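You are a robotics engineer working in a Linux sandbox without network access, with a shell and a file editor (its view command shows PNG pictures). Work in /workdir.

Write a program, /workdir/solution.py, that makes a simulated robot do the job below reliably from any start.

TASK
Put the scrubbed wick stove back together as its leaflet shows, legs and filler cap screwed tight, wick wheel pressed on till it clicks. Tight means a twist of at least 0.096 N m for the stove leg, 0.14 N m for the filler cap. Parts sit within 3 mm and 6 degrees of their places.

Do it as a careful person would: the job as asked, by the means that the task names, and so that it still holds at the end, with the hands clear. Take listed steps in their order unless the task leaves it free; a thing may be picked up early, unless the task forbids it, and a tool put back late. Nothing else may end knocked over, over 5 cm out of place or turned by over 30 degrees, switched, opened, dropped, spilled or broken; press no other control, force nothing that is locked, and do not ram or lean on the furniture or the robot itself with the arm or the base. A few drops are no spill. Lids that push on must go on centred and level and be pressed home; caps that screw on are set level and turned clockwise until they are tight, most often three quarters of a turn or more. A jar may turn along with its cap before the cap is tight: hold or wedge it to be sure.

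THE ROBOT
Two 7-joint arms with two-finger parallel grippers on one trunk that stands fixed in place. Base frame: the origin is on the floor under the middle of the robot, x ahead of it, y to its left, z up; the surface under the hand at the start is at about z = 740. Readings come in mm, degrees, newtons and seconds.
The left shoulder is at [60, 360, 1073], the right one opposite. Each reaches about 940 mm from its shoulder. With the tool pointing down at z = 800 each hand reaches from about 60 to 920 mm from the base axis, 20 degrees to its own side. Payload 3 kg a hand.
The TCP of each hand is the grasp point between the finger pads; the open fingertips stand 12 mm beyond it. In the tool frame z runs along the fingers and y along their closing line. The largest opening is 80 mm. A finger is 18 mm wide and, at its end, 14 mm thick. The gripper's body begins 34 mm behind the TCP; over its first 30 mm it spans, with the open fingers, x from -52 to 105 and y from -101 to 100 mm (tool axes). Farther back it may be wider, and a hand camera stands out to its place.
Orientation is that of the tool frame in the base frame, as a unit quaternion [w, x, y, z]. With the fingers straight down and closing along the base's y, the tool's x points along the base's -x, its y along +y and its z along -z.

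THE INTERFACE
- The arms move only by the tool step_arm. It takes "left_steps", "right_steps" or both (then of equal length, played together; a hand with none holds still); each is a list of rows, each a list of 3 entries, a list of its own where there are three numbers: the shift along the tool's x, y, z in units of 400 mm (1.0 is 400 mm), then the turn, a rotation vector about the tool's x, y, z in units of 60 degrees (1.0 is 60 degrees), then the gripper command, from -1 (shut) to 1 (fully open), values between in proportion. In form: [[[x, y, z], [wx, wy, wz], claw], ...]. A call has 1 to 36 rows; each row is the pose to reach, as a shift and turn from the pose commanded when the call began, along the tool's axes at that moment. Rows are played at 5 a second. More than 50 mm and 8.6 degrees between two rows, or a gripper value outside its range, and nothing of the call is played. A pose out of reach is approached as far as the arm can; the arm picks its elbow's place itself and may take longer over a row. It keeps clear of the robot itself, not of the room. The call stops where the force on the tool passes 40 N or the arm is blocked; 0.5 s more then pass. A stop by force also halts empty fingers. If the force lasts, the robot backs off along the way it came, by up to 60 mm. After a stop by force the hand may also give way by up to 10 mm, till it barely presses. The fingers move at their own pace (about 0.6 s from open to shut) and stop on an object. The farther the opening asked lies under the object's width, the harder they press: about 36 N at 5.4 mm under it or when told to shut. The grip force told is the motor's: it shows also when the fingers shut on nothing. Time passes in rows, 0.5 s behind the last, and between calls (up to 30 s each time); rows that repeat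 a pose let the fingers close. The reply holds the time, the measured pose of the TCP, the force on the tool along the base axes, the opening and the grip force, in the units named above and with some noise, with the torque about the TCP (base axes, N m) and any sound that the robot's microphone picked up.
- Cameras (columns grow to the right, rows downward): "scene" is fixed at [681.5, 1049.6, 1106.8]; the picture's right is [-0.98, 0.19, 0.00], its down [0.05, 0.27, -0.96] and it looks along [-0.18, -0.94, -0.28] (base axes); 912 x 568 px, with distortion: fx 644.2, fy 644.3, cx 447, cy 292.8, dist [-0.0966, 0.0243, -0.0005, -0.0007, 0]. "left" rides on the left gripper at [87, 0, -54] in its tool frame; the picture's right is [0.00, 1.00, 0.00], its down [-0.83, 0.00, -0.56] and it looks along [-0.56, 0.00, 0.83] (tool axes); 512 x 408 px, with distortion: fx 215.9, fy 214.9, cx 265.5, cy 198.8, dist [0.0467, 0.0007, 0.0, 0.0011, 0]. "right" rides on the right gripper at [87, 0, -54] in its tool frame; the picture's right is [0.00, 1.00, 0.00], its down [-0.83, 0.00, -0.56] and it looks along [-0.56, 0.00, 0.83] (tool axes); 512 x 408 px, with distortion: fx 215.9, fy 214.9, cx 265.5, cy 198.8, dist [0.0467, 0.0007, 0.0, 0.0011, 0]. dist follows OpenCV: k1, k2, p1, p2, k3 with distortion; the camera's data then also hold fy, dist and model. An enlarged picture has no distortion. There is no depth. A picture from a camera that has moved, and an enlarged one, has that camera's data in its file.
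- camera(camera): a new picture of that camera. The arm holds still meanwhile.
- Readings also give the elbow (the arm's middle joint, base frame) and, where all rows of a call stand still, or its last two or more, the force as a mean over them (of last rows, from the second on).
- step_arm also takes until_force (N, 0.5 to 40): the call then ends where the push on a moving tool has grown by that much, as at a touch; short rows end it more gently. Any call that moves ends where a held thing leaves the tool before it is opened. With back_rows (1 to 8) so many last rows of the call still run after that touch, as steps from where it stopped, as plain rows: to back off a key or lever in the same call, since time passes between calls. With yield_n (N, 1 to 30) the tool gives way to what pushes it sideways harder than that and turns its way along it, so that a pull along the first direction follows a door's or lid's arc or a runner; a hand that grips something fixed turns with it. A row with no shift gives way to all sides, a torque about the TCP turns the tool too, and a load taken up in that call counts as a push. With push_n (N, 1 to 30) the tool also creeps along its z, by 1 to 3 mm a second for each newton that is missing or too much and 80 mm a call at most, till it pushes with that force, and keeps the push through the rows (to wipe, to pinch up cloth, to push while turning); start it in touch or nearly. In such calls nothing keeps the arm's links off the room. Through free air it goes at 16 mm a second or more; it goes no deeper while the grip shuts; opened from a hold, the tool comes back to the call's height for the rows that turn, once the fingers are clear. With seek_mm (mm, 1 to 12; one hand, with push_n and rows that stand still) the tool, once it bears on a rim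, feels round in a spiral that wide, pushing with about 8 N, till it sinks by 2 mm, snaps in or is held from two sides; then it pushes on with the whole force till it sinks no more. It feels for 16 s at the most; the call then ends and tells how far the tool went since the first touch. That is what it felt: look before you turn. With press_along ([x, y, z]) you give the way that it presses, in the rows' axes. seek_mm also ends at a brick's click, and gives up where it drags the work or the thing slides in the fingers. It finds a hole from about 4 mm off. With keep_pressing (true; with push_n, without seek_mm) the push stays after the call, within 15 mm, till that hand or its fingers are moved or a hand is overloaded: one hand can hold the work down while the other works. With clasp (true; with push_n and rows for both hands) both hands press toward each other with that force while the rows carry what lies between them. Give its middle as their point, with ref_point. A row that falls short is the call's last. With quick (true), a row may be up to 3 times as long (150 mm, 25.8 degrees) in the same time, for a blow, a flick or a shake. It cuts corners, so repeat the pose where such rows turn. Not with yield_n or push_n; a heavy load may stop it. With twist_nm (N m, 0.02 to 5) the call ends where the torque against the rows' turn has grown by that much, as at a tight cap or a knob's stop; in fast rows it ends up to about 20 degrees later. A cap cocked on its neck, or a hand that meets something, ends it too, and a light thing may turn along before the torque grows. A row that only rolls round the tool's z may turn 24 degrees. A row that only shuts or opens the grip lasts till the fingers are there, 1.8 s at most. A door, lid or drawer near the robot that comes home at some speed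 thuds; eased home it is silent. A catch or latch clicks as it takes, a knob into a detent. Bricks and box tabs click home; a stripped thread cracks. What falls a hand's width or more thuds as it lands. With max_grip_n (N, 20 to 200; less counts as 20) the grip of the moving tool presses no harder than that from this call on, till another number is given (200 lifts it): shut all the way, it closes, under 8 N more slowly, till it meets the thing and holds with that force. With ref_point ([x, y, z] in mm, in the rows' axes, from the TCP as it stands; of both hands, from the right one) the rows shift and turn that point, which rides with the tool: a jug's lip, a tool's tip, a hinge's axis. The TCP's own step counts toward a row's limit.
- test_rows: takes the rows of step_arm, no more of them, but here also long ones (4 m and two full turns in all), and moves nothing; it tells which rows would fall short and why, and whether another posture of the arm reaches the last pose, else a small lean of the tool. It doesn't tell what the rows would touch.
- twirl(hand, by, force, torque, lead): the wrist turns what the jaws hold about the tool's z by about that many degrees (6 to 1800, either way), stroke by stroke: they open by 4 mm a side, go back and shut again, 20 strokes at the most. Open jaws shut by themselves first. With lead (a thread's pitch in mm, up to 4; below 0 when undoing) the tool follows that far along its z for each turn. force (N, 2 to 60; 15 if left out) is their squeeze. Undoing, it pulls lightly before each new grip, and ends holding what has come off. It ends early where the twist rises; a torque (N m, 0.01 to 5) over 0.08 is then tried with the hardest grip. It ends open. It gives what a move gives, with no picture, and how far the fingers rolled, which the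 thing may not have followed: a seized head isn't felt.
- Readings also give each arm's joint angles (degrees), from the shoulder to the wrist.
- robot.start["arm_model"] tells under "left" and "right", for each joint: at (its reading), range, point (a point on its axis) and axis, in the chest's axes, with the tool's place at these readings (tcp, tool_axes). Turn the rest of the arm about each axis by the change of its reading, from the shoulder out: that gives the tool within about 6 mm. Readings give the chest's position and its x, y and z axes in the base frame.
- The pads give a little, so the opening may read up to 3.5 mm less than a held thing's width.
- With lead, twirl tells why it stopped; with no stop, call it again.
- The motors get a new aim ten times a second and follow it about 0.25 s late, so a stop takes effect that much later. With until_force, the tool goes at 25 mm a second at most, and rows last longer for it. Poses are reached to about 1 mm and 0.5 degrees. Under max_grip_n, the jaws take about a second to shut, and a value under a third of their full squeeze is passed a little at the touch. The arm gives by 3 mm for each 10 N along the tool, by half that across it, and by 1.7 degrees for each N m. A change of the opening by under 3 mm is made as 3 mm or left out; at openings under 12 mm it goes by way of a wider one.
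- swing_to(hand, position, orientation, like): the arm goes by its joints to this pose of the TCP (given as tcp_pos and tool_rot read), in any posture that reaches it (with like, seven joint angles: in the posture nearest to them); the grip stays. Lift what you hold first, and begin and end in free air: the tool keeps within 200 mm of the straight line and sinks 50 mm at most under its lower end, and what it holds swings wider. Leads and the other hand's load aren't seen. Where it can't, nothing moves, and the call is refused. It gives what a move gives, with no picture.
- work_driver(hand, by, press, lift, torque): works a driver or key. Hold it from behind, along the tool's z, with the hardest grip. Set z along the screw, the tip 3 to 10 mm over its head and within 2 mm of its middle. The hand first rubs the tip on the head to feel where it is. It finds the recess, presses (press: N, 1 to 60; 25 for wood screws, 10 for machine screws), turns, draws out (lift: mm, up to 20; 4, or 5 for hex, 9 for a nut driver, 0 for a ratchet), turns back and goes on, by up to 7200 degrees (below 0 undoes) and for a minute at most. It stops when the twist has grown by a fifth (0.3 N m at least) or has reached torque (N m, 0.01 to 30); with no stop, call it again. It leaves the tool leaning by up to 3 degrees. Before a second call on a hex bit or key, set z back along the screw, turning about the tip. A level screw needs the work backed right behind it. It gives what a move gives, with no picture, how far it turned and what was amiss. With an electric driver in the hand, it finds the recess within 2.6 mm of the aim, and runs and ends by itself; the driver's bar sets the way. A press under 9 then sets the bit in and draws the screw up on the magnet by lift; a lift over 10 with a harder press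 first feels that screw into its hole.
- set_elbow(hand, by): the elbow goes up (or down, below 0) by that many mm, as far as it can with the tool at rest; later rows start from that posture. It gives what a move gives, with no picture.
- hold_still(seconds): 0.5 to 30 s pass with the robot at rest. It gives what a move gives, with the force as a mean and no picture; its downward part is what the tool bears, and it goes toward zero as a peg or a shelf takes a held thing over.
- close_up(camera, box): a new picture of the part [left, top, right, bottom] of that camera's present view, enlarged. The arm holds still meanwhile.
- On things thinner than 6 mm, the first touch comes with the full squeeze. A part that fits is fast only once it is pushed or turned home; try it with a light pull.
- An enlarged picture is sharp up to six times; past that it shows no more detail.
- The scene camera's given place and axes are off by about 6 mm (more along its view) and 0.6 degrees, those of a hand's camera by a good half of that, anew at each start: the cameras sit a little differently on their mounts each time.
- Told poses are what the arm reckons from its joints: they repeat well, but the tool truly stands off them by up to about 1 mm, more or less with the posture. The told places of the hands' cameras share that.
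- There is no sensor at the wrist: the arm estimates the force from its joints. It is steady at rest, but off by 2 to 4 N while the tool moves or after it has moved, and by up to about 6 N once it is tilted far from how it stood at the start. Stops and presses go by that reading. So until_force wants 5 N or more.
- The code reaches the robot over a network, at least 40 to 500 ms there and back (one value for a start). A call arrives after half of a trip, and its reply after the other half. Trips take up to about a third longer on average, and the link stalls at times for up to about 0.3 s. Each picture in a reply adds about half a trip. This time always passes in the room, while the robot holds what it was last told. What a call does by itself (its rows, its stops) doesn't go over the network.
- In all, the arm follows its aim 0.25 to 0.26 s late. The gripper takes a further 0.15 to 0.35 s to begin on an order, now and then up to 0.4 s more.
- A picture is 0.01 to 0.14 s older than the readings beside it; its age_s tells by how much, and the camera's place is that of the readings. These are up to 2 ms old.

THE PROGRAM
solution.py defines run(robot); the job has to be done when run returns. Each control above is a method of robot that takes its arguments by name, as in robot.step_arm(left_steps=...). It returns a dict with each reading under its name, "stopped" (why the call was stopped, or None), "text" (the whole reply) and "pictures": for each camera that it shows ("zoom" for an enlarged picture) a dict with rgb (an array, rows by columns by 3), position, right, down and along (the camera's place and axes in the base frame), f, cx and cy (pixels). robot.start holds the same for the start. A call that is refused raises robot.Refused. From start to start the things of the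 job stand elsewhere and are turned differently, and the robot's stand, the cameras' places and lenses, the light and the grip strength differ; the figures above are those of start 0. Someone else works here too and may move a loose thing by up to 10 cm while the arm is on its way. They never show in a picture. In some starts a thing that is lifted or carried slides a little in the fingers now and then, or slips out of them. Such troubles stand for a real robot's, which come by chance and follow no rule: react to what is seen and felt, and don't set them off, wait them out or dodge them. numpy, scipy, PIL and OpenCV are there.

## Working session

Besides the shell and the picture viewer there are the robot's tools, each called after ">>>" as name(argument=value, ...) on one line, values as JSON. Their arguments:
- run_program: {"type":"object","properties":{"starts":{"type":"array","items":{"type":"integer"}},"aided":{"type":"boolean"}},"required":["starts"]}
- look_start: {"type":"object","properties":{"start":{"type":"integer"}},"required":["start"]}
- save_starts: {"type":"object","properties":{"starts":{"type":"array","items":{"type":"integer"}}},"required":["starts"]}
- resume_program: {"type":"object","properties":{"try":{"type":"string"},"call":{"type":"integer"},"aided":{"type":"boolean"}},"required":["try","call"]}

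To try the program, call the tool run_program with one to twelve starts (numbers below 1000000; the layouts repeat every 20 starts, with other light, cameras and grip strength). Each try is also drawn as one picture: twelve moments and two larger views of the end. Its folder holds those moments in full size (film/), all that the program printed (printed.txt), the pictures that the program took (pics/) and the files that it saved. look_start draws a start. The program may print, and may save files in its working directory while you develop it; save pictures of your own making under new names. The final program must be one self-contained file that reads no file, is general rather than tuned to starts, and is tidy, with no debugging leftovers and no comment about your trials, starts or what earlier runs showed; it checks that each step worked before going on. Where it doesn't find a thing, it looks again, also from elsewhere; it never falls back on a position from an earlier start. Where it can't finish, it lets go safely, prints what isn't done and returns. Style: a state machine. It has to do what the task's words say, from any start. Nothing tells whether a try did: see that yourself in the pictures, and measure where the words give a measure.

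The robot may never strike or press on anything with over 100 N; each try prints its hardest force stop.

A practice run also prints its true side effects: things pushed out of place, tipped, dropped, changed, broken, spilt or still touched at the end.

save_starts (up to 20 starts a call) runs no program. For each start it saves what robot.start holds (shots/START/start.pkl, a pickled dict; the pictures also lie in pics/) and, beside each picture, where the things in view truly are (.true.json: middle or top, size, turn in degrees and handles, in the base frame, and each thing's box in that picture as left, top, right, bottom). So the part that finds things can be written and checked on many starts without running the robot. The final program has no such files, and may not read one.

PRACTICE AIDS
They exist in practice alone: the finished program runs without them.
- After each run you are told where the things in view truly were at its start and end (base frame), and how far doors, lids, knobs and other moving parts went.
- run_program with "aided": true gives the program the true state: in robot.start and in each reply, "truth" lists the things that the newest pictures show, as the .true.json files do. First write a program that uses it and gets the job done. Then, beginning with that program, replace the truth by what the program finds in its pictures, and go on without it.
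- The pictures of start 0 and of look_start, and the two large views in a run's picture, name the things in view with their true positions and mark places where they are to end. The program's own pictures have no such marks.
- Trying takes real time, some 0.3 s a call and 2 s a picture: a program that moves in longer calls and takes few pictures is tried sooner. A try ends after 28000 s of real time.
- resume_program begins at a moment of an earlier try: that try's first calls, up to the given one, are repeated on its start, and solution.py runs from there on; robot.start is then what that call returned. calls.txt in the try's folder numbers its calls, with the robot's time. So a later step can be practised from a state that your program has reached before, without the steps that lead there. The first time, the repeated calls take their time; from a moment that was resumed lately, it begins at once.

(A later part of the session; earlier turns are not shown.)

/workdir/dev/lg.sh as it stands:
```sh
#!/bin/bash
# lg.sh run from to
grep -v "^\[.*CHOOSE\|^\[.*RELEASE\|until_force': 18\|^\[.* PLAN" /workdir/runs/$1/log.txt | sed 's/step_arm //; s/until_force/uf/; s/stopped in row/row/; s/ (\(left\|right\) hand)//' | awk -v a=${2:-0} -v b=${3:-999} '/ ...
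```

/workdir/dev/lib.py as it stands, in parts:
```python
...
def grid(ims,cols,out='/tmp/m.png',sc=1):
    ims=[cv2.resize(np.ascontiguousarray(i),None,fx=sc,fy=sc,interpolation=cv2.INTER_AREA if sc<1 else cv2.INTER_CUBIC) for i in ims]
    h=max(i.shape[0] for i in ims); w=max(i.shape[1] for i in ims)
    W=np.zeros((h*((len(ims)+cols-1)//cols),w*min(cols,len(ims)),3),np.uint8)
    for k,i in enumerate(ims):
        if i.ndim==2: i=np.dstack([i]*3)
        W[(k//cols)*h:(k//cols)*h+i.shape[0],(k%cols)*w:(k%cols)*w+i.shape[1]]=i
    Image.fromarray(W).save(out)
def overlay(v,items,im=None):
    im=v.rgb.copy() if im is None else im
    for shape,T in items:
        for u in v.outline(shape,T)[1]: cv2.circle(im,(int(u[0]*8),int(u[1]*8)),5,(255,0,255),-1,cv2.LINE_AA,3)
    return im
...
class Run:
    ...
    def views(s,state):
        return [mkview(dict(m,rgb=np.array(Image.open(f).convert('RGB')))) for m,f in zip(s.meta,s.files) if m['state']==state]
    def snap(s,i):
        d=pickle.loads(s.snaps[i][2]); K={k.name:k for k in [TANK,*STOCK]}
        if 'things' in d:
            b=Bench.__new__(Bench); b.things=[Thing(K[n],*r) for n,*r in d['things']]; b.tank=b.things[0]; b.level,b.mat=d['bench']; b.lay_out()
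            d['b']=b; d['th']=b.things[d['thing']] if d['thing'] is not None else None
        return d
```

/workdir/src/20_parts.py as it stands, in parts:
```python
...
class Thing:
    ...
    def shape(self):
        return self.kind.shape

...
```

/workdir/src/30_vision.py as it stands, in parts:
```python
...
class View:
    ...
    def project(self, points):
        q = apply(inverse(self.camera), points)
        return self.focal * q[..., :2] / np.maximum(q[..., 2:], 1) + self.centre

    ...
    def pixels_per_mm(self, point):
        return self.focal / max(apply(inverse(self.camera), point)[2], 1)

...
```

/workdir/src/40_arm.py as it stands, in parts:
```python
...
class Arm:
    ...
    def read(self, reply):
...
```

```bash
cd /workdir; for r in 31 33 34 36 38 22 26 29; do echo "== $r"; awk '/^\[/{s=$1" "$5" "$6" "$7} /DROP at/{drop=$0; sub(/ *DROP at row /,"",drop)} /^    at /{at=$0; sub(/ *by \[[^]]*\]/,"",at)} /!!!!/ && !/dropped|GIVE/{print s, "|", substr($0,8,50), "|", drop, "|", substr(at,7,45)}' runs/020_start$r/log.txt | awk '!seen[substr($0,index($0," "),45)]++'; done
```

```text
== 31
[162] SEAT leg  | the right hand met something | 9 of 24 [ 399.8  257.4 1099.8] |  [453.53 258.01 759.31] tilt 90.5 like 0.72 1
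== 33
[178] LOCATE leg  | the leg is not where it was | 4 of 17 [ 420.9  249.9 1046. ] |  [395.16 400.11 822.82] tilt 0.0 like 0.88 12
[276] CHOOSE   | no flame spreader is to be seen | 9 of 20 [ 375.7 -212.3 1001.9] |  [ 331.78 -342.36  760.28] tilt 21.7 like 0.8
== 34
[26] PLAN wick wheel | no way to take the wick wheel | 12 of 17 [564.8  16.8 937.1] |  [556.58  54.16 811.  ] tilt 179.2 like 0.85 
[45] SEAT filler cap | the filler cap does not go into its place | 13 of 20 [481.5 -70.4 937.5] |  [447.62 -67.83 761.61] tilt 0.0 like 0.80 10
[128] PLAN wick holder | no way to take the wick holder | 16 of 22 [523.1 112.3 954.1] |  [505.24 188.02 755.71] tilt 90.4 like 0.91 1
[196] PLAN narrow sleeve | no way to take the narrow sleeve | 10 of 16 [ 634.5   54.3 1044.9] |  [718.24  -6.53 778.88] tilt 88.7 like 0.68 1
[223] PLAN jacket  | no way to take the jacket | 11 of 15 [ 521.3   46.4 1068.4] |  [ 830.46 -143.2   801.81] tilt 94.1 like 0.8
== 36
[33] SEAT wick wheel | the wick wheel does not go into its place | 6 of 13 [616.6 -14.9 936.9] |  [676.88  83.26 759.35] tilt 0.0 like 0.74 34
[60] CHOOSE   | no filler cap is to be seen | 16 of 20 [476.4 -84.8 940.7] |  [ 530.48 -492.69  761.8 ] tilt 0.0 like 0.94
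[137] PLAN wick holder | no way to take the wick holder | 7 of 16 [561.1  97.6 955.4] |  [514.69  49.05 755.86] tilt 90.3 like 0.93 1
[188] LOCATE leg  | the leg is not where it was | 3 of 20 [ 504.4  323.9 1046.1] |  [495.03 349.74 822.8 ] tilt 0.0 like 0.86 28
[203] CHOOSE   | no leg is to be seen | 3 of 20 [ 504.4  323.9 1046.1] |  [495.03 349.74 822.8 ] tilt 0.0 like 0.86 28
== 38
[9] CHOOSE   | no fuel strainer is to be seen | 10 of 19 [ 452.3 -170.2  945.2] |  [ 493.98 -390.98  762.1 ] tilt 0.0 like 0.92
[20] LOCATE wick wheel | the wick wheel is not where it was | 18 of 21 [546.3 -78.7 942.8] |  [491.11 371.8  760.5 ] tilt 0.0 like 0.85 7s
[26] PICK wick wheel | the wick wheel has moved | 18 of 21 [546.3 -78.7 942.8] |  [330.22  -3.48 753.76] tilt 88.6 like 0.41 1
[200] PLAN narrow sleeve | no way to take the narrow sleeve | 13 of 15 [ 501.9   -4.3 1046.8] |  [595.78 133.9  779.53] tilt 90.1 like 0.89 3
[270] PICK pot stand | the pot stand has moved | 15 of 23 [ 551.8  -70.  1004.2] |  [ 581.88 -180.31  766.96] tilt 0.0 like 0.57
== 22
[55] SEAT filler cap | the filler cap does not go into its place | 17 of 19 [422.  -52.1 937. ] |  [ 502.75 -395.34  761.89] tilt 0.0 like 0.77
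[131] PLAN wick holder | no way to take the wick holder | 11 of 13 [537.2 -74.4 951.7] |  [507.76 -70.49 808.78] tilt 90.6 like 0.89 1
[183] PLAN leg  | no way to take the leg | 9 of 16 [ 455.   141.4 1045.5] |  [470.19 111.01 766.81] tilt 97.5 like 0.87 4
== 26
[31] PICK wick wheel | the wick wheel has moved | 10 of 17 [474.3 -67.3 946.4] |  [568.44 168.52 758.99] tilt 0.0 like 0.85 8s
[61] PICK filler cap | stopped in row 3 (right hand): the arm was blocked | 10 of 17 [474.3 -67.3 946.4] |  [ 403.31 -456.71  757.12] tilt 26.5 like 0.9
[73] PICK filler cap | stopped in row 36 (right hand): the arm was blocke | 10 of 17 [474.3 -67.3 946.4] |  [ 403.55 -456.76  757.19] tilt 27.2 like 0.9
[135] CHOOSE   | no wick holder is to be seen | 11 of 15 [468.9   4.  953.2] |  [481.75 417.54 769.44] tilt 0.0 like 0.96 9s
[260] PLAN flame spreader | no way to take the flame spreader | 14 of 20 [499.8 -90.8 996.4] |  [ 488.07 -210.26  763.72] tilt 149.9 like 0.
== 29
[55] SEAT filler cap | the filler cap does not go into its place | 8 of 17 [ 469.5 -177.   938. ] |  [ 571.06 -334.7   760.66] tilt 0.0 like 0.83
[133] PICK wick holder | the jaws shut to 10.4 mm on the wick holder | 14 of 17 [471.9 -24.4 947.2] |  [487.39  49.84 808.52] tilt 90.7 like 0.90 1
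[252] CHOOSE   | no wide sleeve is to be seen | 8 of 22 [ 536.2 -138.9 1045.6] |  [ 580.32 -152.42  784.66] tilt 0.0 like 0.66
[310] PICK pot stand | the pot stand has moved | 20 of 24 [ 517.3   34.1 1004.1] |  [ 668.8  -240.68  775.56] tilt 5.6 like 0.42
[316] PICK pot stand | the jaws shut to 0.0 mm on the pot stand | 20 of 24 [ 517.3   34.1 1004.1] |  [ 668.84 -242.11  782.3 ] tilt 0.0 like 0.71
```

```bash
cd /workdir; cat > /tmp/p11.py <<'E'
exec(open('/workdir/dev/lib.py').read())
ims=[]
for a in sys.argv[1:]:
    run,i=a.split(':'); i=int(i); R=Run(run if '_' in run else os.environ.get('RUN','020')+'_start'+run)
    while R.snaps[i][1] not in('LOCATE','VERIFY'): i-=1
    d=R.snap(i+1); th=d['th']; print(a,i,th.kind.name,th.middle,round(th.tilt),round(th.likeness,2))
    for k,v in enumerate(R.views(i)[:2]):
        c=v.project(th.middle).astype(int); w=int(v.pixels_per_mm(th.middle)*max(th.shape.radius,th.shape.height/2)*float(os.environ.get('Z',2)))
        def crop(im): return cv2.resize(im[max(c[1]-w,0):c[1]+w,max(c[0]-w,0):c[0]+w],(400,400),interpolation=cv2.INTER_CUBIC)
        g=((v.rgb/255.)**.55*255).astype(np.uint8)
        ims+=[crop(g)]+([crop(overlay(v,[(th.shape,th.pose)],g.copy()))] if k==0 else [])
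grid(ims,6,sc=.6)
E
python /tmp/p11.py 34:45 22:55 29:55 36:33 34:26 38:26 26:31 26:61; W=170 dev/lg.sh 020_start34 41 62 | grep -v "set_elbow\|stove True" | cut -c1-150 | head -40
```

```text
34:45 37 filler cap [447.62 -67.83 761.61] 0 0.8
22:55 47 filler cap [ 502.75 -395.34  761.89] 0 0.77
29:55 47 filler cap [ 571.06 -334.7   760.66] 0 0.83
36:33 25 wick wheel [676.88  83.26 759.35] 0 0.74
34:26 25 wick wheel [556.58  54.16 811.  ] 179 0.85
38:26 24 wick wheel [330.22  -3.48 753.76] 89 0.41
26:31 29 wick wheel [568.44 168.52 758.99] 0 0.85
26:61 59 filler cap [ 403.31 -456.71  757.12] 27 0.98
[41] #273 t600 r2213 SEAT filler cap
    #276 in hand: shift [-0.58  0.08  0.31] turn [-0.18 -0.1   0.  ] support 0.89
    #278 {'uf': 7} p[471.8, 45.9, 844.8] F[2.1, -1.7, 0.4] w30.4 row 6: touch
    #279 {'push_n': 8, 'seek_mm': 4, 'press_along': [-0.0, -0.0, 1.0]} p[471.7, 47.3, 844.8] F[-2.2, -2.5, 7.5] w30.4 the right tool went since the fi
    left 26.6 side [0.67 1.31] F [ 2.9 -0.9 -0.2]
[42] #280 t624 r2415 CARRY filler cap
    #283 in hand: shift [-0.27 -0.02  0.23] turn [-0.01  0.19  0.  ] support 0.90
[43] #283 t630 r2427 SEAT filler cap
    #286 in hand: shift [-0.28 -0.13  0.09] turn [ 0.16 -0.16  0.  ] support 0.89
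    #288 {'uf': 7} p[471.3, 46.0, 844.9] F[1.9, -0.1, 1.4] w30.4 row 5: touch
    #289 {'push_n': 8, 'seek_mm': 4, 'press_along': [-0.0, -0.0, 1.0]} p[470.5, 47.5, 844.7] F[-1.0, -3.7, 10.2] w30.4 the right tool went since the f
    left 26.8 side [-0.49  1.48] F [ 0.6 -1.2  1.2]
[44] #290 t654 r2631 CARRY filler cap
    #293 in hand: shift [ 0.12 -0.24  0.01] turn [0.22 0.17 0.  ] support 0.86
[45] #293 t660 r2643 SEAT filler cap
    #296 in hand: shift [-0.23  0.21  0.07] turn [-0.2  -0.13 -0.  ] support 0.84
    #298 {'uf': 7} p[471.5, 44.3, 845.0] F[1.3, -2.2, 0.4] w30.4 row 5: touch
    #299 {'push_n': 8, 'seek_mm': 4, 'press_along': [0.0, -0.01, 1.0]} p[471.3, 45.8, 844.9] F[-2.4, -0.5, 8.8] w30.4 the right tool went since the fi
  !!!! the filler cap does not go into its place
[46] #299 t682 r2820 RECOVER filler cap
[47] #299 t682 r2820 CARRY filler cap
    #302 in hand: shift [-0.4  -0.05  0.15] turn [ 0.04 -0.19  0.  ] support 0.90
[48] #302 t692 r2843 SEAT filler cap
    #305 in hand: shift [ 0.01  0.05 -0.01] turn [-0.11 -0.06 -0.  ] support 0.92
    #307 {'uf': 7} p[447.2, -68.7, 769.2] F[1.1, -2.0, 0.2] w30.4 
    left -0.9 side [ 1.01 -0.45] F [ 1.1 -2.   0.2]
[50] #309 t700 r2857 LOCATE filler cap
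    at [447.78 -68.22 761.61] by [ 0.16 -0.39  0.  ] tilt 0.0 like 0.76 9s
    right cost 5.3 yaw 20>20 lean 0>0 home True -> PICK
[52] #314 t708 r2866 PICK filler cap
    last look [-1.33 -0.27 -0.  ] width 30.4 joints [ 27.  22.   9. 140. -10.  19.  24.]
[53] #322 t730 r2889 CARRY filler cap
    #325 in hand: shift [-0.31 -0.14  0.79] turn [0.16 0.15 0.  ] support 0.92
[54] #325 t736 r2904 SEAT filler cap
    #328 in hand: shift [-0.69  0.15  0.41] turn [-0.24  0.03 -0.  ] support 0.92
    #330 {'uf': 7} p[470.5, 44.7, 845.4] F[2.4, -1.6, 0.7] w30.4 row 5: touch
    #331 {'push_n': 8, 'seek_mm': 4, 'press_along': [0.0, -0.0, 1.0]} p[471.3, 44.7, 845.3] F[-0.3, -0.5, 8.1] w30.4 the right tool went since the fir
    left 26.0 side [ 0.88 -1.33] F [0.4 0.1 1.4]
[55] #332 t760 r3080 CARRY filler cap
    #335 in hand: shift [-0.28 -0.27  0.22] turn [0.4  0.09 0.  ] support 0.92
```

View /tmp/m.png

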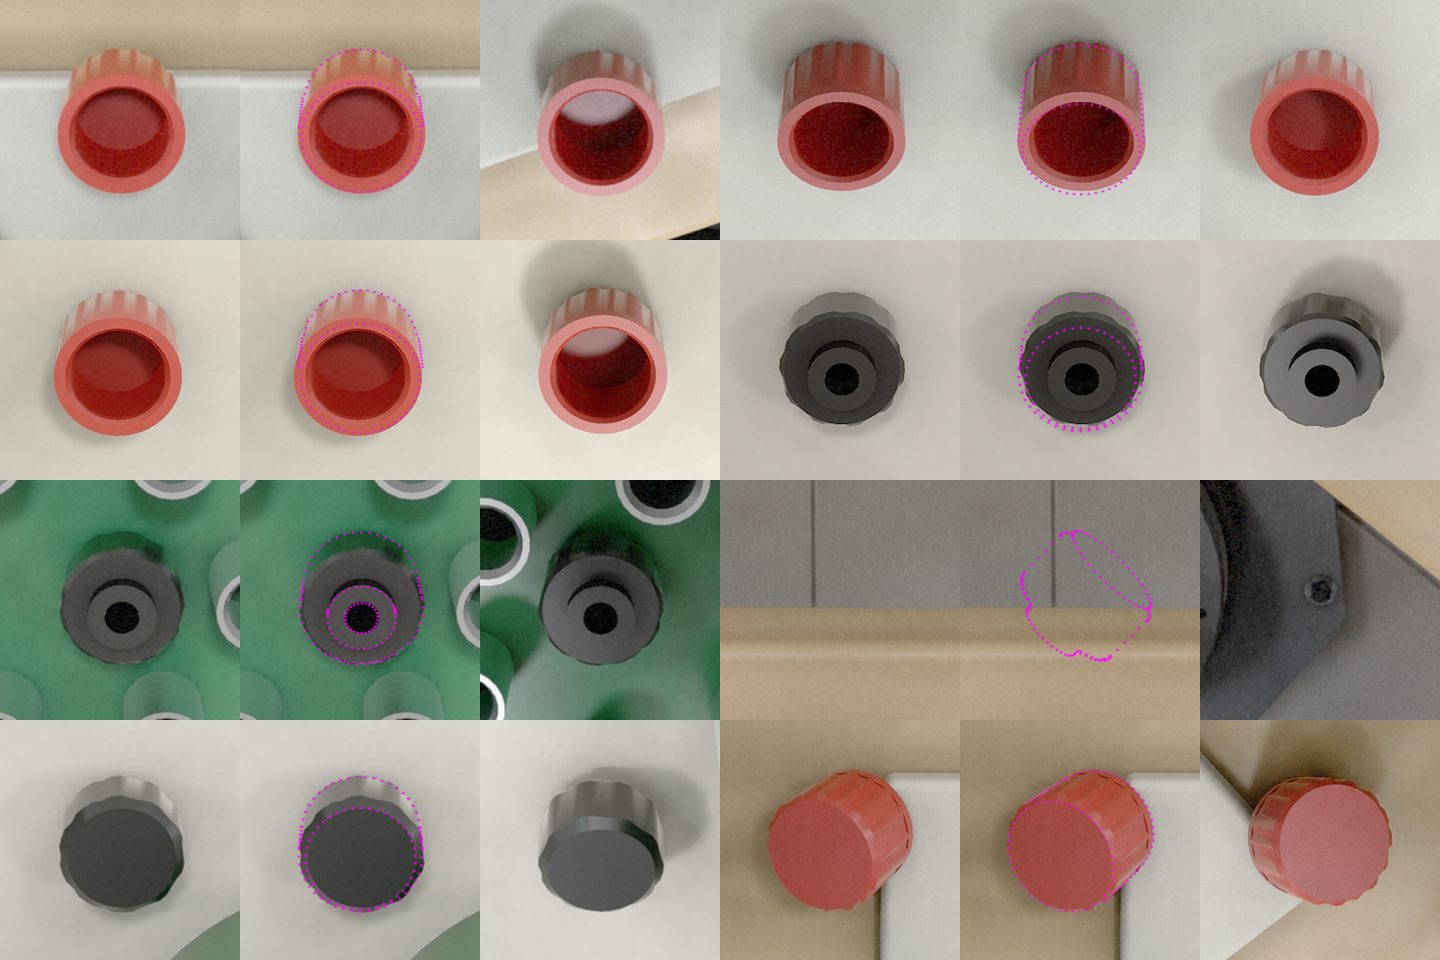

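```bash
cd /workdir && wc -l src/*.py dev/debug.py && cat src/10_geometry.py src/20_parts.py
```

```text
   101 src/10_geometry.py
   239 src/20_parts.py
   297 src/30_vision.py
   294 src/32_bench.py
    55 src/35_kinematics.py
   163 src/40_arm.py
   220 src/50_plan.py
   482 src/60_job.py
   120 dev/debug.py
  1971 total
"""Reassembles a wick stove in the order of its leaflet.

Each hand camera is calibrated on the tank.  A state machine then takes the parts one by one:
find, pick, measure in the hand, seat, fasten, verify.  All parts are bodies of revolution, so one
model (a few tubes and their edges) serves for finding, measuring and collision checks.
Units are mm, degrees and newtons; poses are 4 x 4 matrices in the base frame.
"""
import re
from contextlib import suppress
from copy import copy
from dataclasses import dataclass, field, replace
from enum import Enum, auto
from itertools import product, takewhile

import cv2
import numpy as np
from numpy.linalg import inv as inverse
from scipy import ndimage
from scipy.spatial.transform import Rotation

# ------------------------------------------------------------------------------------- geometry

EX, EY, EZ = np.eye(3)


def unit(v):
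    return np.asarray(v, float) / (np.linalg.norm(v) + 1e-12)


def pose(shift=(0, 0, 0), turn=(0, 0, 0)):
    """Pose from a position and a rotation vector."""
    T = np.eye(4)
    T[:3, :3] = cv2.Rodrigues(np.radians(np.asarray(turn, float)))[0]
    T[:3, 3] = shift
    return T


def spin(angle):
    return pose(turn=EZ * angle)


def apply(T, points):
    return np.asarray(points, float) @ T[:3, :3].T + T[:3, 3]


def turn_of(T):
    return Rotation.from_matrix(T[:3, :3]).as_rotvec(degrees=True)


def raised(T, height):
    return pose(EZ * height) @ T


def placed(T, position):
    out = T.copy()
    out[:3, 3] = position
    return out


def turned(T, turn, about):
    """T turned by a rotation vector of the base frame about a point."""
    return pose(about, turn) @ pose(-np.asarray(about, float)) @ T


def swing(a, b):
    """The shortest rotation vector that takes direction a to direction b."""
    normal = np.cross(a, b)
    if np.linalg.norm(normal) < 1e-6:
        normal = np.cross(a, EX if abs(a[0]) < 0.9 else EY)
    return unit(normal) * angle_between(a, b)


def angle_between(a, b):
    return float(np.degrees(np.arccos(np.clip(unit(a) @ unit(b), -1, 1))))


def heading(v):
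    return float(np.degrees(np.arctan2(v[1], v[0])))


def wrap(angle, period=360):
    return (angle + period / 2) % period - period / 2


def polar(radius, angle):
    return radius * np.cos(np.radians(angle)), radius * np.sin(np.radians(angle))


def hand_pose(position, yaw=0.0, pitch=0.0):
    """Fingers down and camera toward the robot, then pitched (above 0 lifts the camera) and yawed."""
    return pose(position, EZ * yaw) @ pose(turn=EY * (180 + pitch))


def lean_of(T):
    """By how much the fingers of a hand at T are off the vertical."""
    return np.degrees(np.arccos(np.clip(-T[..., 2, 2], -1, 1)))


def yaw_of(T):
    """The yaw of a hand's pose, whichever way it leans."""
    return np.degrees(np.arctan2(-T[..., 1, 0] - T[..., 0, 1], T[..., 1, 1] - T[..., 0, 0]))


# ---------------------------------------------------------------------------------------- parts


def circle(x, y, z, radius, count):
    angles = np.arange(count) * 360 / count
    return np.column_stack([*polar(radius, angles), 0 * angles]) + (x, y, z)


@dataclass(eq=False)
class Shape:
    """A body in its own frame: origin in the middle of its foot, z along its axis."""
    tubes: list                                 # solid: x, y, bottom, top, inner and outer radius
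    rings: list                                 # circular edges: x, y, z, radius
    bevels: list = field(default_factory=list)  # circles that show only in the outline: z, radius
    walls: list = field(default_factory=list)   # cylinder outlines: bottom, top, radius (and x, y)
    lines: list = field(default_factory=list)   # straight edges: two end points
    paint: list = field(default_factory=list)   # circles that show its colour: z, radius

    def __post_init__(self):
        self.tubes = np.array(self.tubes, float)
        self.height = self.tubes[:, 3].max()
        self.radius = (np.hypot(self.tubes[:, 0], self.tubes[:, 1]) + self.tubes[:, 5]).max()
        self.middle = EZ * self.height / 2
        points, tangents = [], []
        for x, y, z, r in [(0, 0, *bevel) for bevel in self.bevels] + self.rings:
            spokes = circle(0, 0, 0, 1, int(np.clip(2 * r + 20, 24, 120)))
            points.append(r * spokes + (x, y, z))
            tangents.append(np.cross(EZ, spokes))
        for a, b in self.lines:
            points.append(np.linspace(a, b, 10))
            tangents.append(np.tile(unit(np.subtract(b, a)), (10, 1)))
        self.points, self.tangents = np.vstack(points), np.vstack(tangents)
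        self.soft = slice(sum(map(len, points[:len(self.bevels)])))
        self.painted = np.vstack([np.zeros((0, 3))] + [circle(0, 0, z, r, int(min(1 + 1.5 * r, 10))) for z, r in self.paint])
        self.halo = circle(*self.middle, self.radius + 6, 16)
        self.hull = np.vstack([circle(x, y, z, outer, 16 if outer > 5 else 1)
                               for x, y, z0, z1, _, outer in self.tubes for z in (z0, z1)])
        self.surface = np.vstack([circle(x, y, z, r, int(9 * r) + 1) for x, y, z0, z1, inner, outer in self.tubes
                                  for r, z in self.section(z0, z1, inner, outer)])

    @staticmethod
    def section(z0, z1, inner, outer):
        """Radii and heights, under a millimetre apart, round the section of a tube."""
        radii, heights = (np.linspace(a, b, int((b - a) / 0.7) + 2) for a, b in ((inner, outer), (z0, z1)))
        return [*product(radii, (z0, z1)), *product([outer], heights)]

    def edges(self, eye):
        """Points and tangents of the edges that can be seen from eye."""
        points, tangents = [self.points], [self.tangents]
        for z0, z1, r, *centre in self.walls:
            centre = np.array(centre or (0, 0))
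            reach = np.linalg.norm(eye[:2] - centre)
            if reach > r * 1.05:
                z = np.linspace(z0, z1, int(np.clip((z1 - z0) / 2, 6, 20)))
                for side in (-1, 1):
                    x, y = centre + polar(r, heading(eye[:2] - centre) + side * np.degrees(np.arccos(r / reach)))
                    points.append(np.stack([x + 0 * z, y + 0 * z, z], 1))
                    tangents.append(np.tile(EZ, (len(z), 1)))
        points, tangents = np.vstack(points), np.vstack(tangents)
        seen = ~self.hides(points, eye)
        if self.bevels:
            seen[self.soft] = self.beside(points[self.soft], eye)
        return points[seen], tangents[seen]

    def beside(self, points, eye):
        """Whether each point is seen neither behind nor in front of the body."""
        return ~self.hides(2 * points - eye, eye)

    def hides(self, points, eye, skin=0.3):
        """Whether the body lies between each point and eye."""
        x, y, z0, z1, inner, outer = self.tubes.T[:, :, None]
        dx, dy, dz = (eye - points).T
        dz = np.where(abs(dz) < 1e-6, 1e-6, dz)
        px, py = points[:, 0] - x, points[:, 1] - y
        enter, leave = (z0 + skin - points[:, 2]) / dz, (z1 - skin - points[:, 2]) / dz
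        t0, t1 = np.clip(np.minimum(enter, leave), 0, 1), np.clip(np.maximum(enter, leave), 0, 1)
        nearest = np.clip(-(px * dx + py * dy) / (dx * dx + dy * dy + 1e-9), t0, t1)
        r0, r1, least = (np.hypot(px + t * dx, py + t * dy) for t in (t0, t1, nearest))
        meets_wall = (np.maximum(r0, r1) > inner + skin) | (inner == 0)
        return ((t1 > t0) & (least < outer - skin) & meets_wall).any(0)


def sleeve_shape(inner, outer, height):
    return Shape(tubes=[(0, 0, 0, height, inner, outer)],
                 rings=[(0, 0, z, r) for z in (0, height) for r in (inner, outer)],
                 walls=[(2, height - 2, outer)], paint=[(height * k, inner) for k in (0.25, 0.7)])


@dataclass
class Grip:
    """How the pads take a part: across its axis or, with an offset, across its wall or along a rib."""
    width: float
    band: tuple                 # the heights between which the pads may press
    tips: tuple                 # heights to try for the fingertips
    offset: float = 0
    angles: range = range(0, 360, 10)   # of the hand about the part's axis


@dataclass(eq=False)
class Kind:
    """What is known of a sort of part."""
    name: str
    tint: str
    shape: Shape
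    grip: Grip = None
    tilts: tuple = (0,)         # how it may rest, in degrees from upright, the usual ways first
    steady: float = 0           # the tilt from which it falls back upright
    period: float = 0           # the yaw after which it looks the same; 0 if it is round
    wick: float = 0             # the height at which it is white; 0 if it has no wick


TABLE_HEIGHT = 740.0
MAT_THICKNESS = 10.0
TANK_TOP = 52.0
TANK_SHOULDER = [(TANK_TOP, 101.8), (45.4, 104.3), (32, 105.2)]
WICK_TUBES = [polar(37, angle) for angle in (210, 150, 330, 30, 270, 90)]     # the handiest for a leaning hand last
STUDS = [polar(90, 120 * k) for k in range(3)]
NECK = polar(83, 180)
SPINDLE = polar(84, -60)

TANK = Kind("tank", "green", Shape(
    tubes=[(0, 0, 0, z, 0, r) for z, r in TANK_SHOULDER] + [(*NECK, TANK_TOP, 66, 8.5, 11)]
    + [(*SPINDLE, TANK_TOP, 56, 0, 6.5), (*SPINDLE, TANK_TOP, 66, 0, 2.95)]
    + [(*c, TANK_TOP, 72, 6.5, 9.15) for c in WICK_TUBES] + [(*c, TANK_TOP, 63, 0, 2.8) for c in STUDS],
    rings=[(*NECK, 66.1, 10.95), (*SPINDLE, 67, 1.95)] + [(*c, 72, 9.15) for c in WICK_TUBES]
    + [(*c, 62.9, 2.2) for c in STUDS], bevels=TANK_SHOULDER,
    walls=[(57, 64.5, 2.95, *SPINDLE)] + [(54, 62, 2.8, *c) for c in STUDS]))
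SOCKET = Kind("socket on the mat", "grey", Shape(
    tubes=[(0, 0, 0, 10, 7, 10)], rings=[(0, 0, 10, 7), (0, 0, 10, 10)], paint=[(6, 3)]))

STRAINER = Kind("fuel strainer", "blue", Shape(
    tubes=[(0, 0, 0, 11.6, 0, 7.4), (0, 0, 11.6, 22.3, 6.7, 10.73)],
    rings=[(0, 0, 22.3, 6.7), (0, 0, 21.5, 10.7), (0, 0, 11.6, 10.7), (0, 0, 0.3, 7)],
    walls=[(12, 21, 10.73), (1, 11, 7.4)], paint=[(4, 0), (8, 0), (17, 8)]),
    Grip(21.5, (11.6, 22.3), (12.5,)), tilts=(0, 73, 20, 95, 180), steady=15)
WHEEL = Kind("wick wheel", "glossy", Shape(
    tubes=[(0, 0, 0, 4.2, 0, 6.9), (0, 0, 4.2, 4.9, 0, 12), (0, 0, 4.9, 17, 0, 12.7), (0, 0, 17, 19.1, 0, 11.15)],
    rings=[(0, 0, 0, 3.3), (0, 0, 0, 6.9), (0, 0, 19.1, 11.15)], bevels=[(4.2, 12), (4.9, 12.7), (17, 12.7)],
    walls=[(5.4, 16.5, 12.7), (0.5, 3.7, 6.9)], paint=[(2, 0), (7, 10), (16, 10)]),
    Grip(25.6, (5, 17), (1, 5)), tilts=(0, 90, 30, 60, 155, 180), steady=15)
CAP = Kind("filler cap", "red", Shape(
    tubes=[(0, 0, 0, 23, 0, 15.55), (0, 0, 23, 24, 0, 14.7)],
    rings=[(0, 0, 24, 14.7), (0, 0, 0, 15.3)], walls=[(2, 22, 15.7)], paint=[(4, 12), (20, 12)]),
    Grip(31.4, (0, 23), (7,)), tilts=(0, 25, 90, 180), steady=30)
HOLDER = Kind("wick holder", "brass", Shape(
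    tubes=[(0, 0, 0, 2.5, 0, 4.6), (0, 0, 2.5, 33.4, 0, 6), (0, 0, 33.4, 39, 0, 4.5), (0, 0, 39, 40, 0, 3.4)],
    rings=[(0, 0, 39, 4.5), (0, 0, 34, 4.5)], bevels=[(0, 4.6), (2.5, 6), (33.4, 6)],
    walls=[(3, 33, 6), (35, 38.5, 4.5)], paint=[(z, 3.3) for z in (8, 15, 22)]),
    Grip(12, (2.5, 33.4), (10, 17, 20, 25)), tilts=(90, 0, 75, 105), wick=37.5)
TROUGH = Kind("wick trough", "steel", Shape(
    tubes=[(0, 0, 0, 4.3, 19, 64.2), (0, 0, 0, 12.5, 51.6, 53.4), (0, 0, 0, 14, 19, 24.3),
           (0, 0, 0, 24.4, 18.9, 21.9)],
    rings=[(0, 0, 4.3, 64.2), (0, 0, 12.5, 51.6), (0, 0, 12.5, 53.4), (0, 0, 24.4, 18.9), (0, 0, 24.4, 21.9)]
    + [(*c, 4.4, 6.9) for c in WICK_TUBES], paint=[(4.3, 47), (4.3, 60)]),
    Grip(48.6, (4.3, 20), (7,)), tilts=(0, 8, 20, 32, 45), period=60)
LEG = Kind("leg", "steel", Shape(
    tubes=[(0, 0, 0, 94, 0, 8), (0, 0, 94, 135, 0, 8.9), (0, 0, 135, 142, 0, 3.95), (0, 0, 142, 146, 0, 2.6)],
    rings=[(0, 0, 135, 8.2), (0, 0, 135, 3.95), (0, 0, 146, 2.5)], bevels=[(0, 8)],
    walls=[(3, 45, 8), (48, 88, 8), (97, 133, 8.9), (136, 141, 3.95)],
    paint=[(135, 6)] + [(z, 0) for z in range(5, 120, 6)]),
    Grip(17.9, (0, 135), (114,)), tilts=(0, 90, 80, 100, 68, 112))
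NARROW_SLEEVE = Kind("narrow sleeve", "grey", sleeve_shape(26, 28.5, 70),
                     Grip(57, (0, 70), (54, 59)), tilts=(0, 18, 90, 35, 70))
WIDE_SLEEVE = Kind("wide sleeve", "grey", sleeve_shape(46.5, 49, 72),
                   Grip(3.4, (0, 72), (57, 61), offset=47.3), tilts=(0, 10, 22, 35, 90))
JACKET = Kind("jacket", "green", sleeve_shape(56.4, 58.9, 96.3),
              Grip(3.2, (0, 96), (79, 84), offset=57.3), tilts=(0, 8, 20, 32, 90))
SPREADER = Kind("flame spreader", "brass", Shape(
    tubes=[(0, 0, 0, 7.6, 0, 24), (0, 0, 7.6, 10, 0, 31), (0, 0, 10, 25, 0, 7)],
    rings=[(0, 0, 7.6, 31), (0, 0, 10, 31), (0, 0, 25, 6.3)], walls=[(11, 24, 7)], paint=[(10, 14), (10, 27)]),
    Grip(14, (10, 25), (12.5,)), tilts=(0, 20, 148, 40))
PLATE = Kind("top plate", "black", Shape(
    tubes=[(0, 0, 0, 2.7, 61.25, 106.8), (0, 0, 0, 14.6, 104.3, 106.8), (0, 0, 0, 7, 61.25, 64)],
    rings=[(0, 0, z, 106.8) for z in (0, 14.6)] + [(0, 0, z, 61.25) for z in (0, 7)]
    + [(*c, 2.7, 4.9) for c in STUDS], paint=[(3, 67), (3, 100)]),
    Grip(46.2, (0, 12), (1,), offset=83.7), tilts=(0, 5, 15, 27, 40), period=120)
STAND = Kind("pot stand", "black", Shape(
    tubes=[(0, 0, 0, 14.6, 68, 74.5)]
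    + [(*polar(r, 60 * k), 14.6, 32, 0, 3.2) for k in range(6) for r in np.linspace(43.5, 87.5, 9)],
    rings=[(0, 0, z, r) for z in (0, 14.6) for r in (68, 74.5)],
    lines=[apply(spin(60 * k), [(40, y, 32), (90, y, 32)]) for k in range(6) for y in (-3, 3)], paint=[(8, 71)]),
    Grip(50.4, (27, 32), (16,), offset=65.5, angles=range(30, 360, 60)), tilts=(0, 7, 18, 30, 42), period=60)

# What lies about at first, in the order of the search: large things, which may hide others, come first.
STOCK = {PLATE: 1, JACKET: 1, STAND: 1, TROUGH: 1, WIDE_SLEEVE: 1, NARROW_SLEEVE: 1, SPREADER: 1,
         CAP: 1, STRAINER: 1, LEG: 3, WHEEL: 1, HOLDER: 6, SOCKET: 6}


@dataclass
class Step:
    """One step of the leaflet; places are in the tank's frame."""
    kind: Kind
    height: float               # of the part's foot when it is home
    spots: list = field(default_factory=lambda: [(0, 0)])
    yaw: float = 0
    proud: float = 0.5          # how far above its home the part is fastened or let go
    torque: float = 0           # N m to screw it on with
    pitch: float = 0            # of its thread
    turn: float = 0             # the degrees that its thread is long
    clicks: bool = False


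LEAFLET = [
    Step(STRAINER, 55, [NECK]),
    Step(WHEEL, 56, [SPINDLE], proud=2, clicks=True),
    Step(CAP, 57, [NECK], proud=4, torque=0.2, pitch=2, turn=690),
    Step(HOLDER, 52, WICK_TUBES, proud=5),
    Step(TROUGH, 72),
    Step(LEG, 52, STUDS, proud=6.5, torque=0.14, pitch=1, turn=1400),
    Step(NARROW_SLEEVE, 76.3),
    Step(WIDE_SLEEVE, 76.3),
    Step(JACKET, 76.3),
    Step(SPREADER, 138.7),
    Step(PLATE, 187.2),
    Step(STAND, 189.9, yaw=30, proud=1),
]


@dataclass(eq=False)
class Thing:
    kind: Kind
    pose: np.ndarray
    likeness: float = 0.0       # how well the pictures confirmed it
    seated: bool = False
    tries: int = 0

    @property
    def shape(self):
        return self.kind.shape

    @property
    def middle(self):
        return apply(self.pose, self.shape.middle)

    @property
    def tilt(self):
        return angle_between(self.pose[:3, 2], EZ)
```

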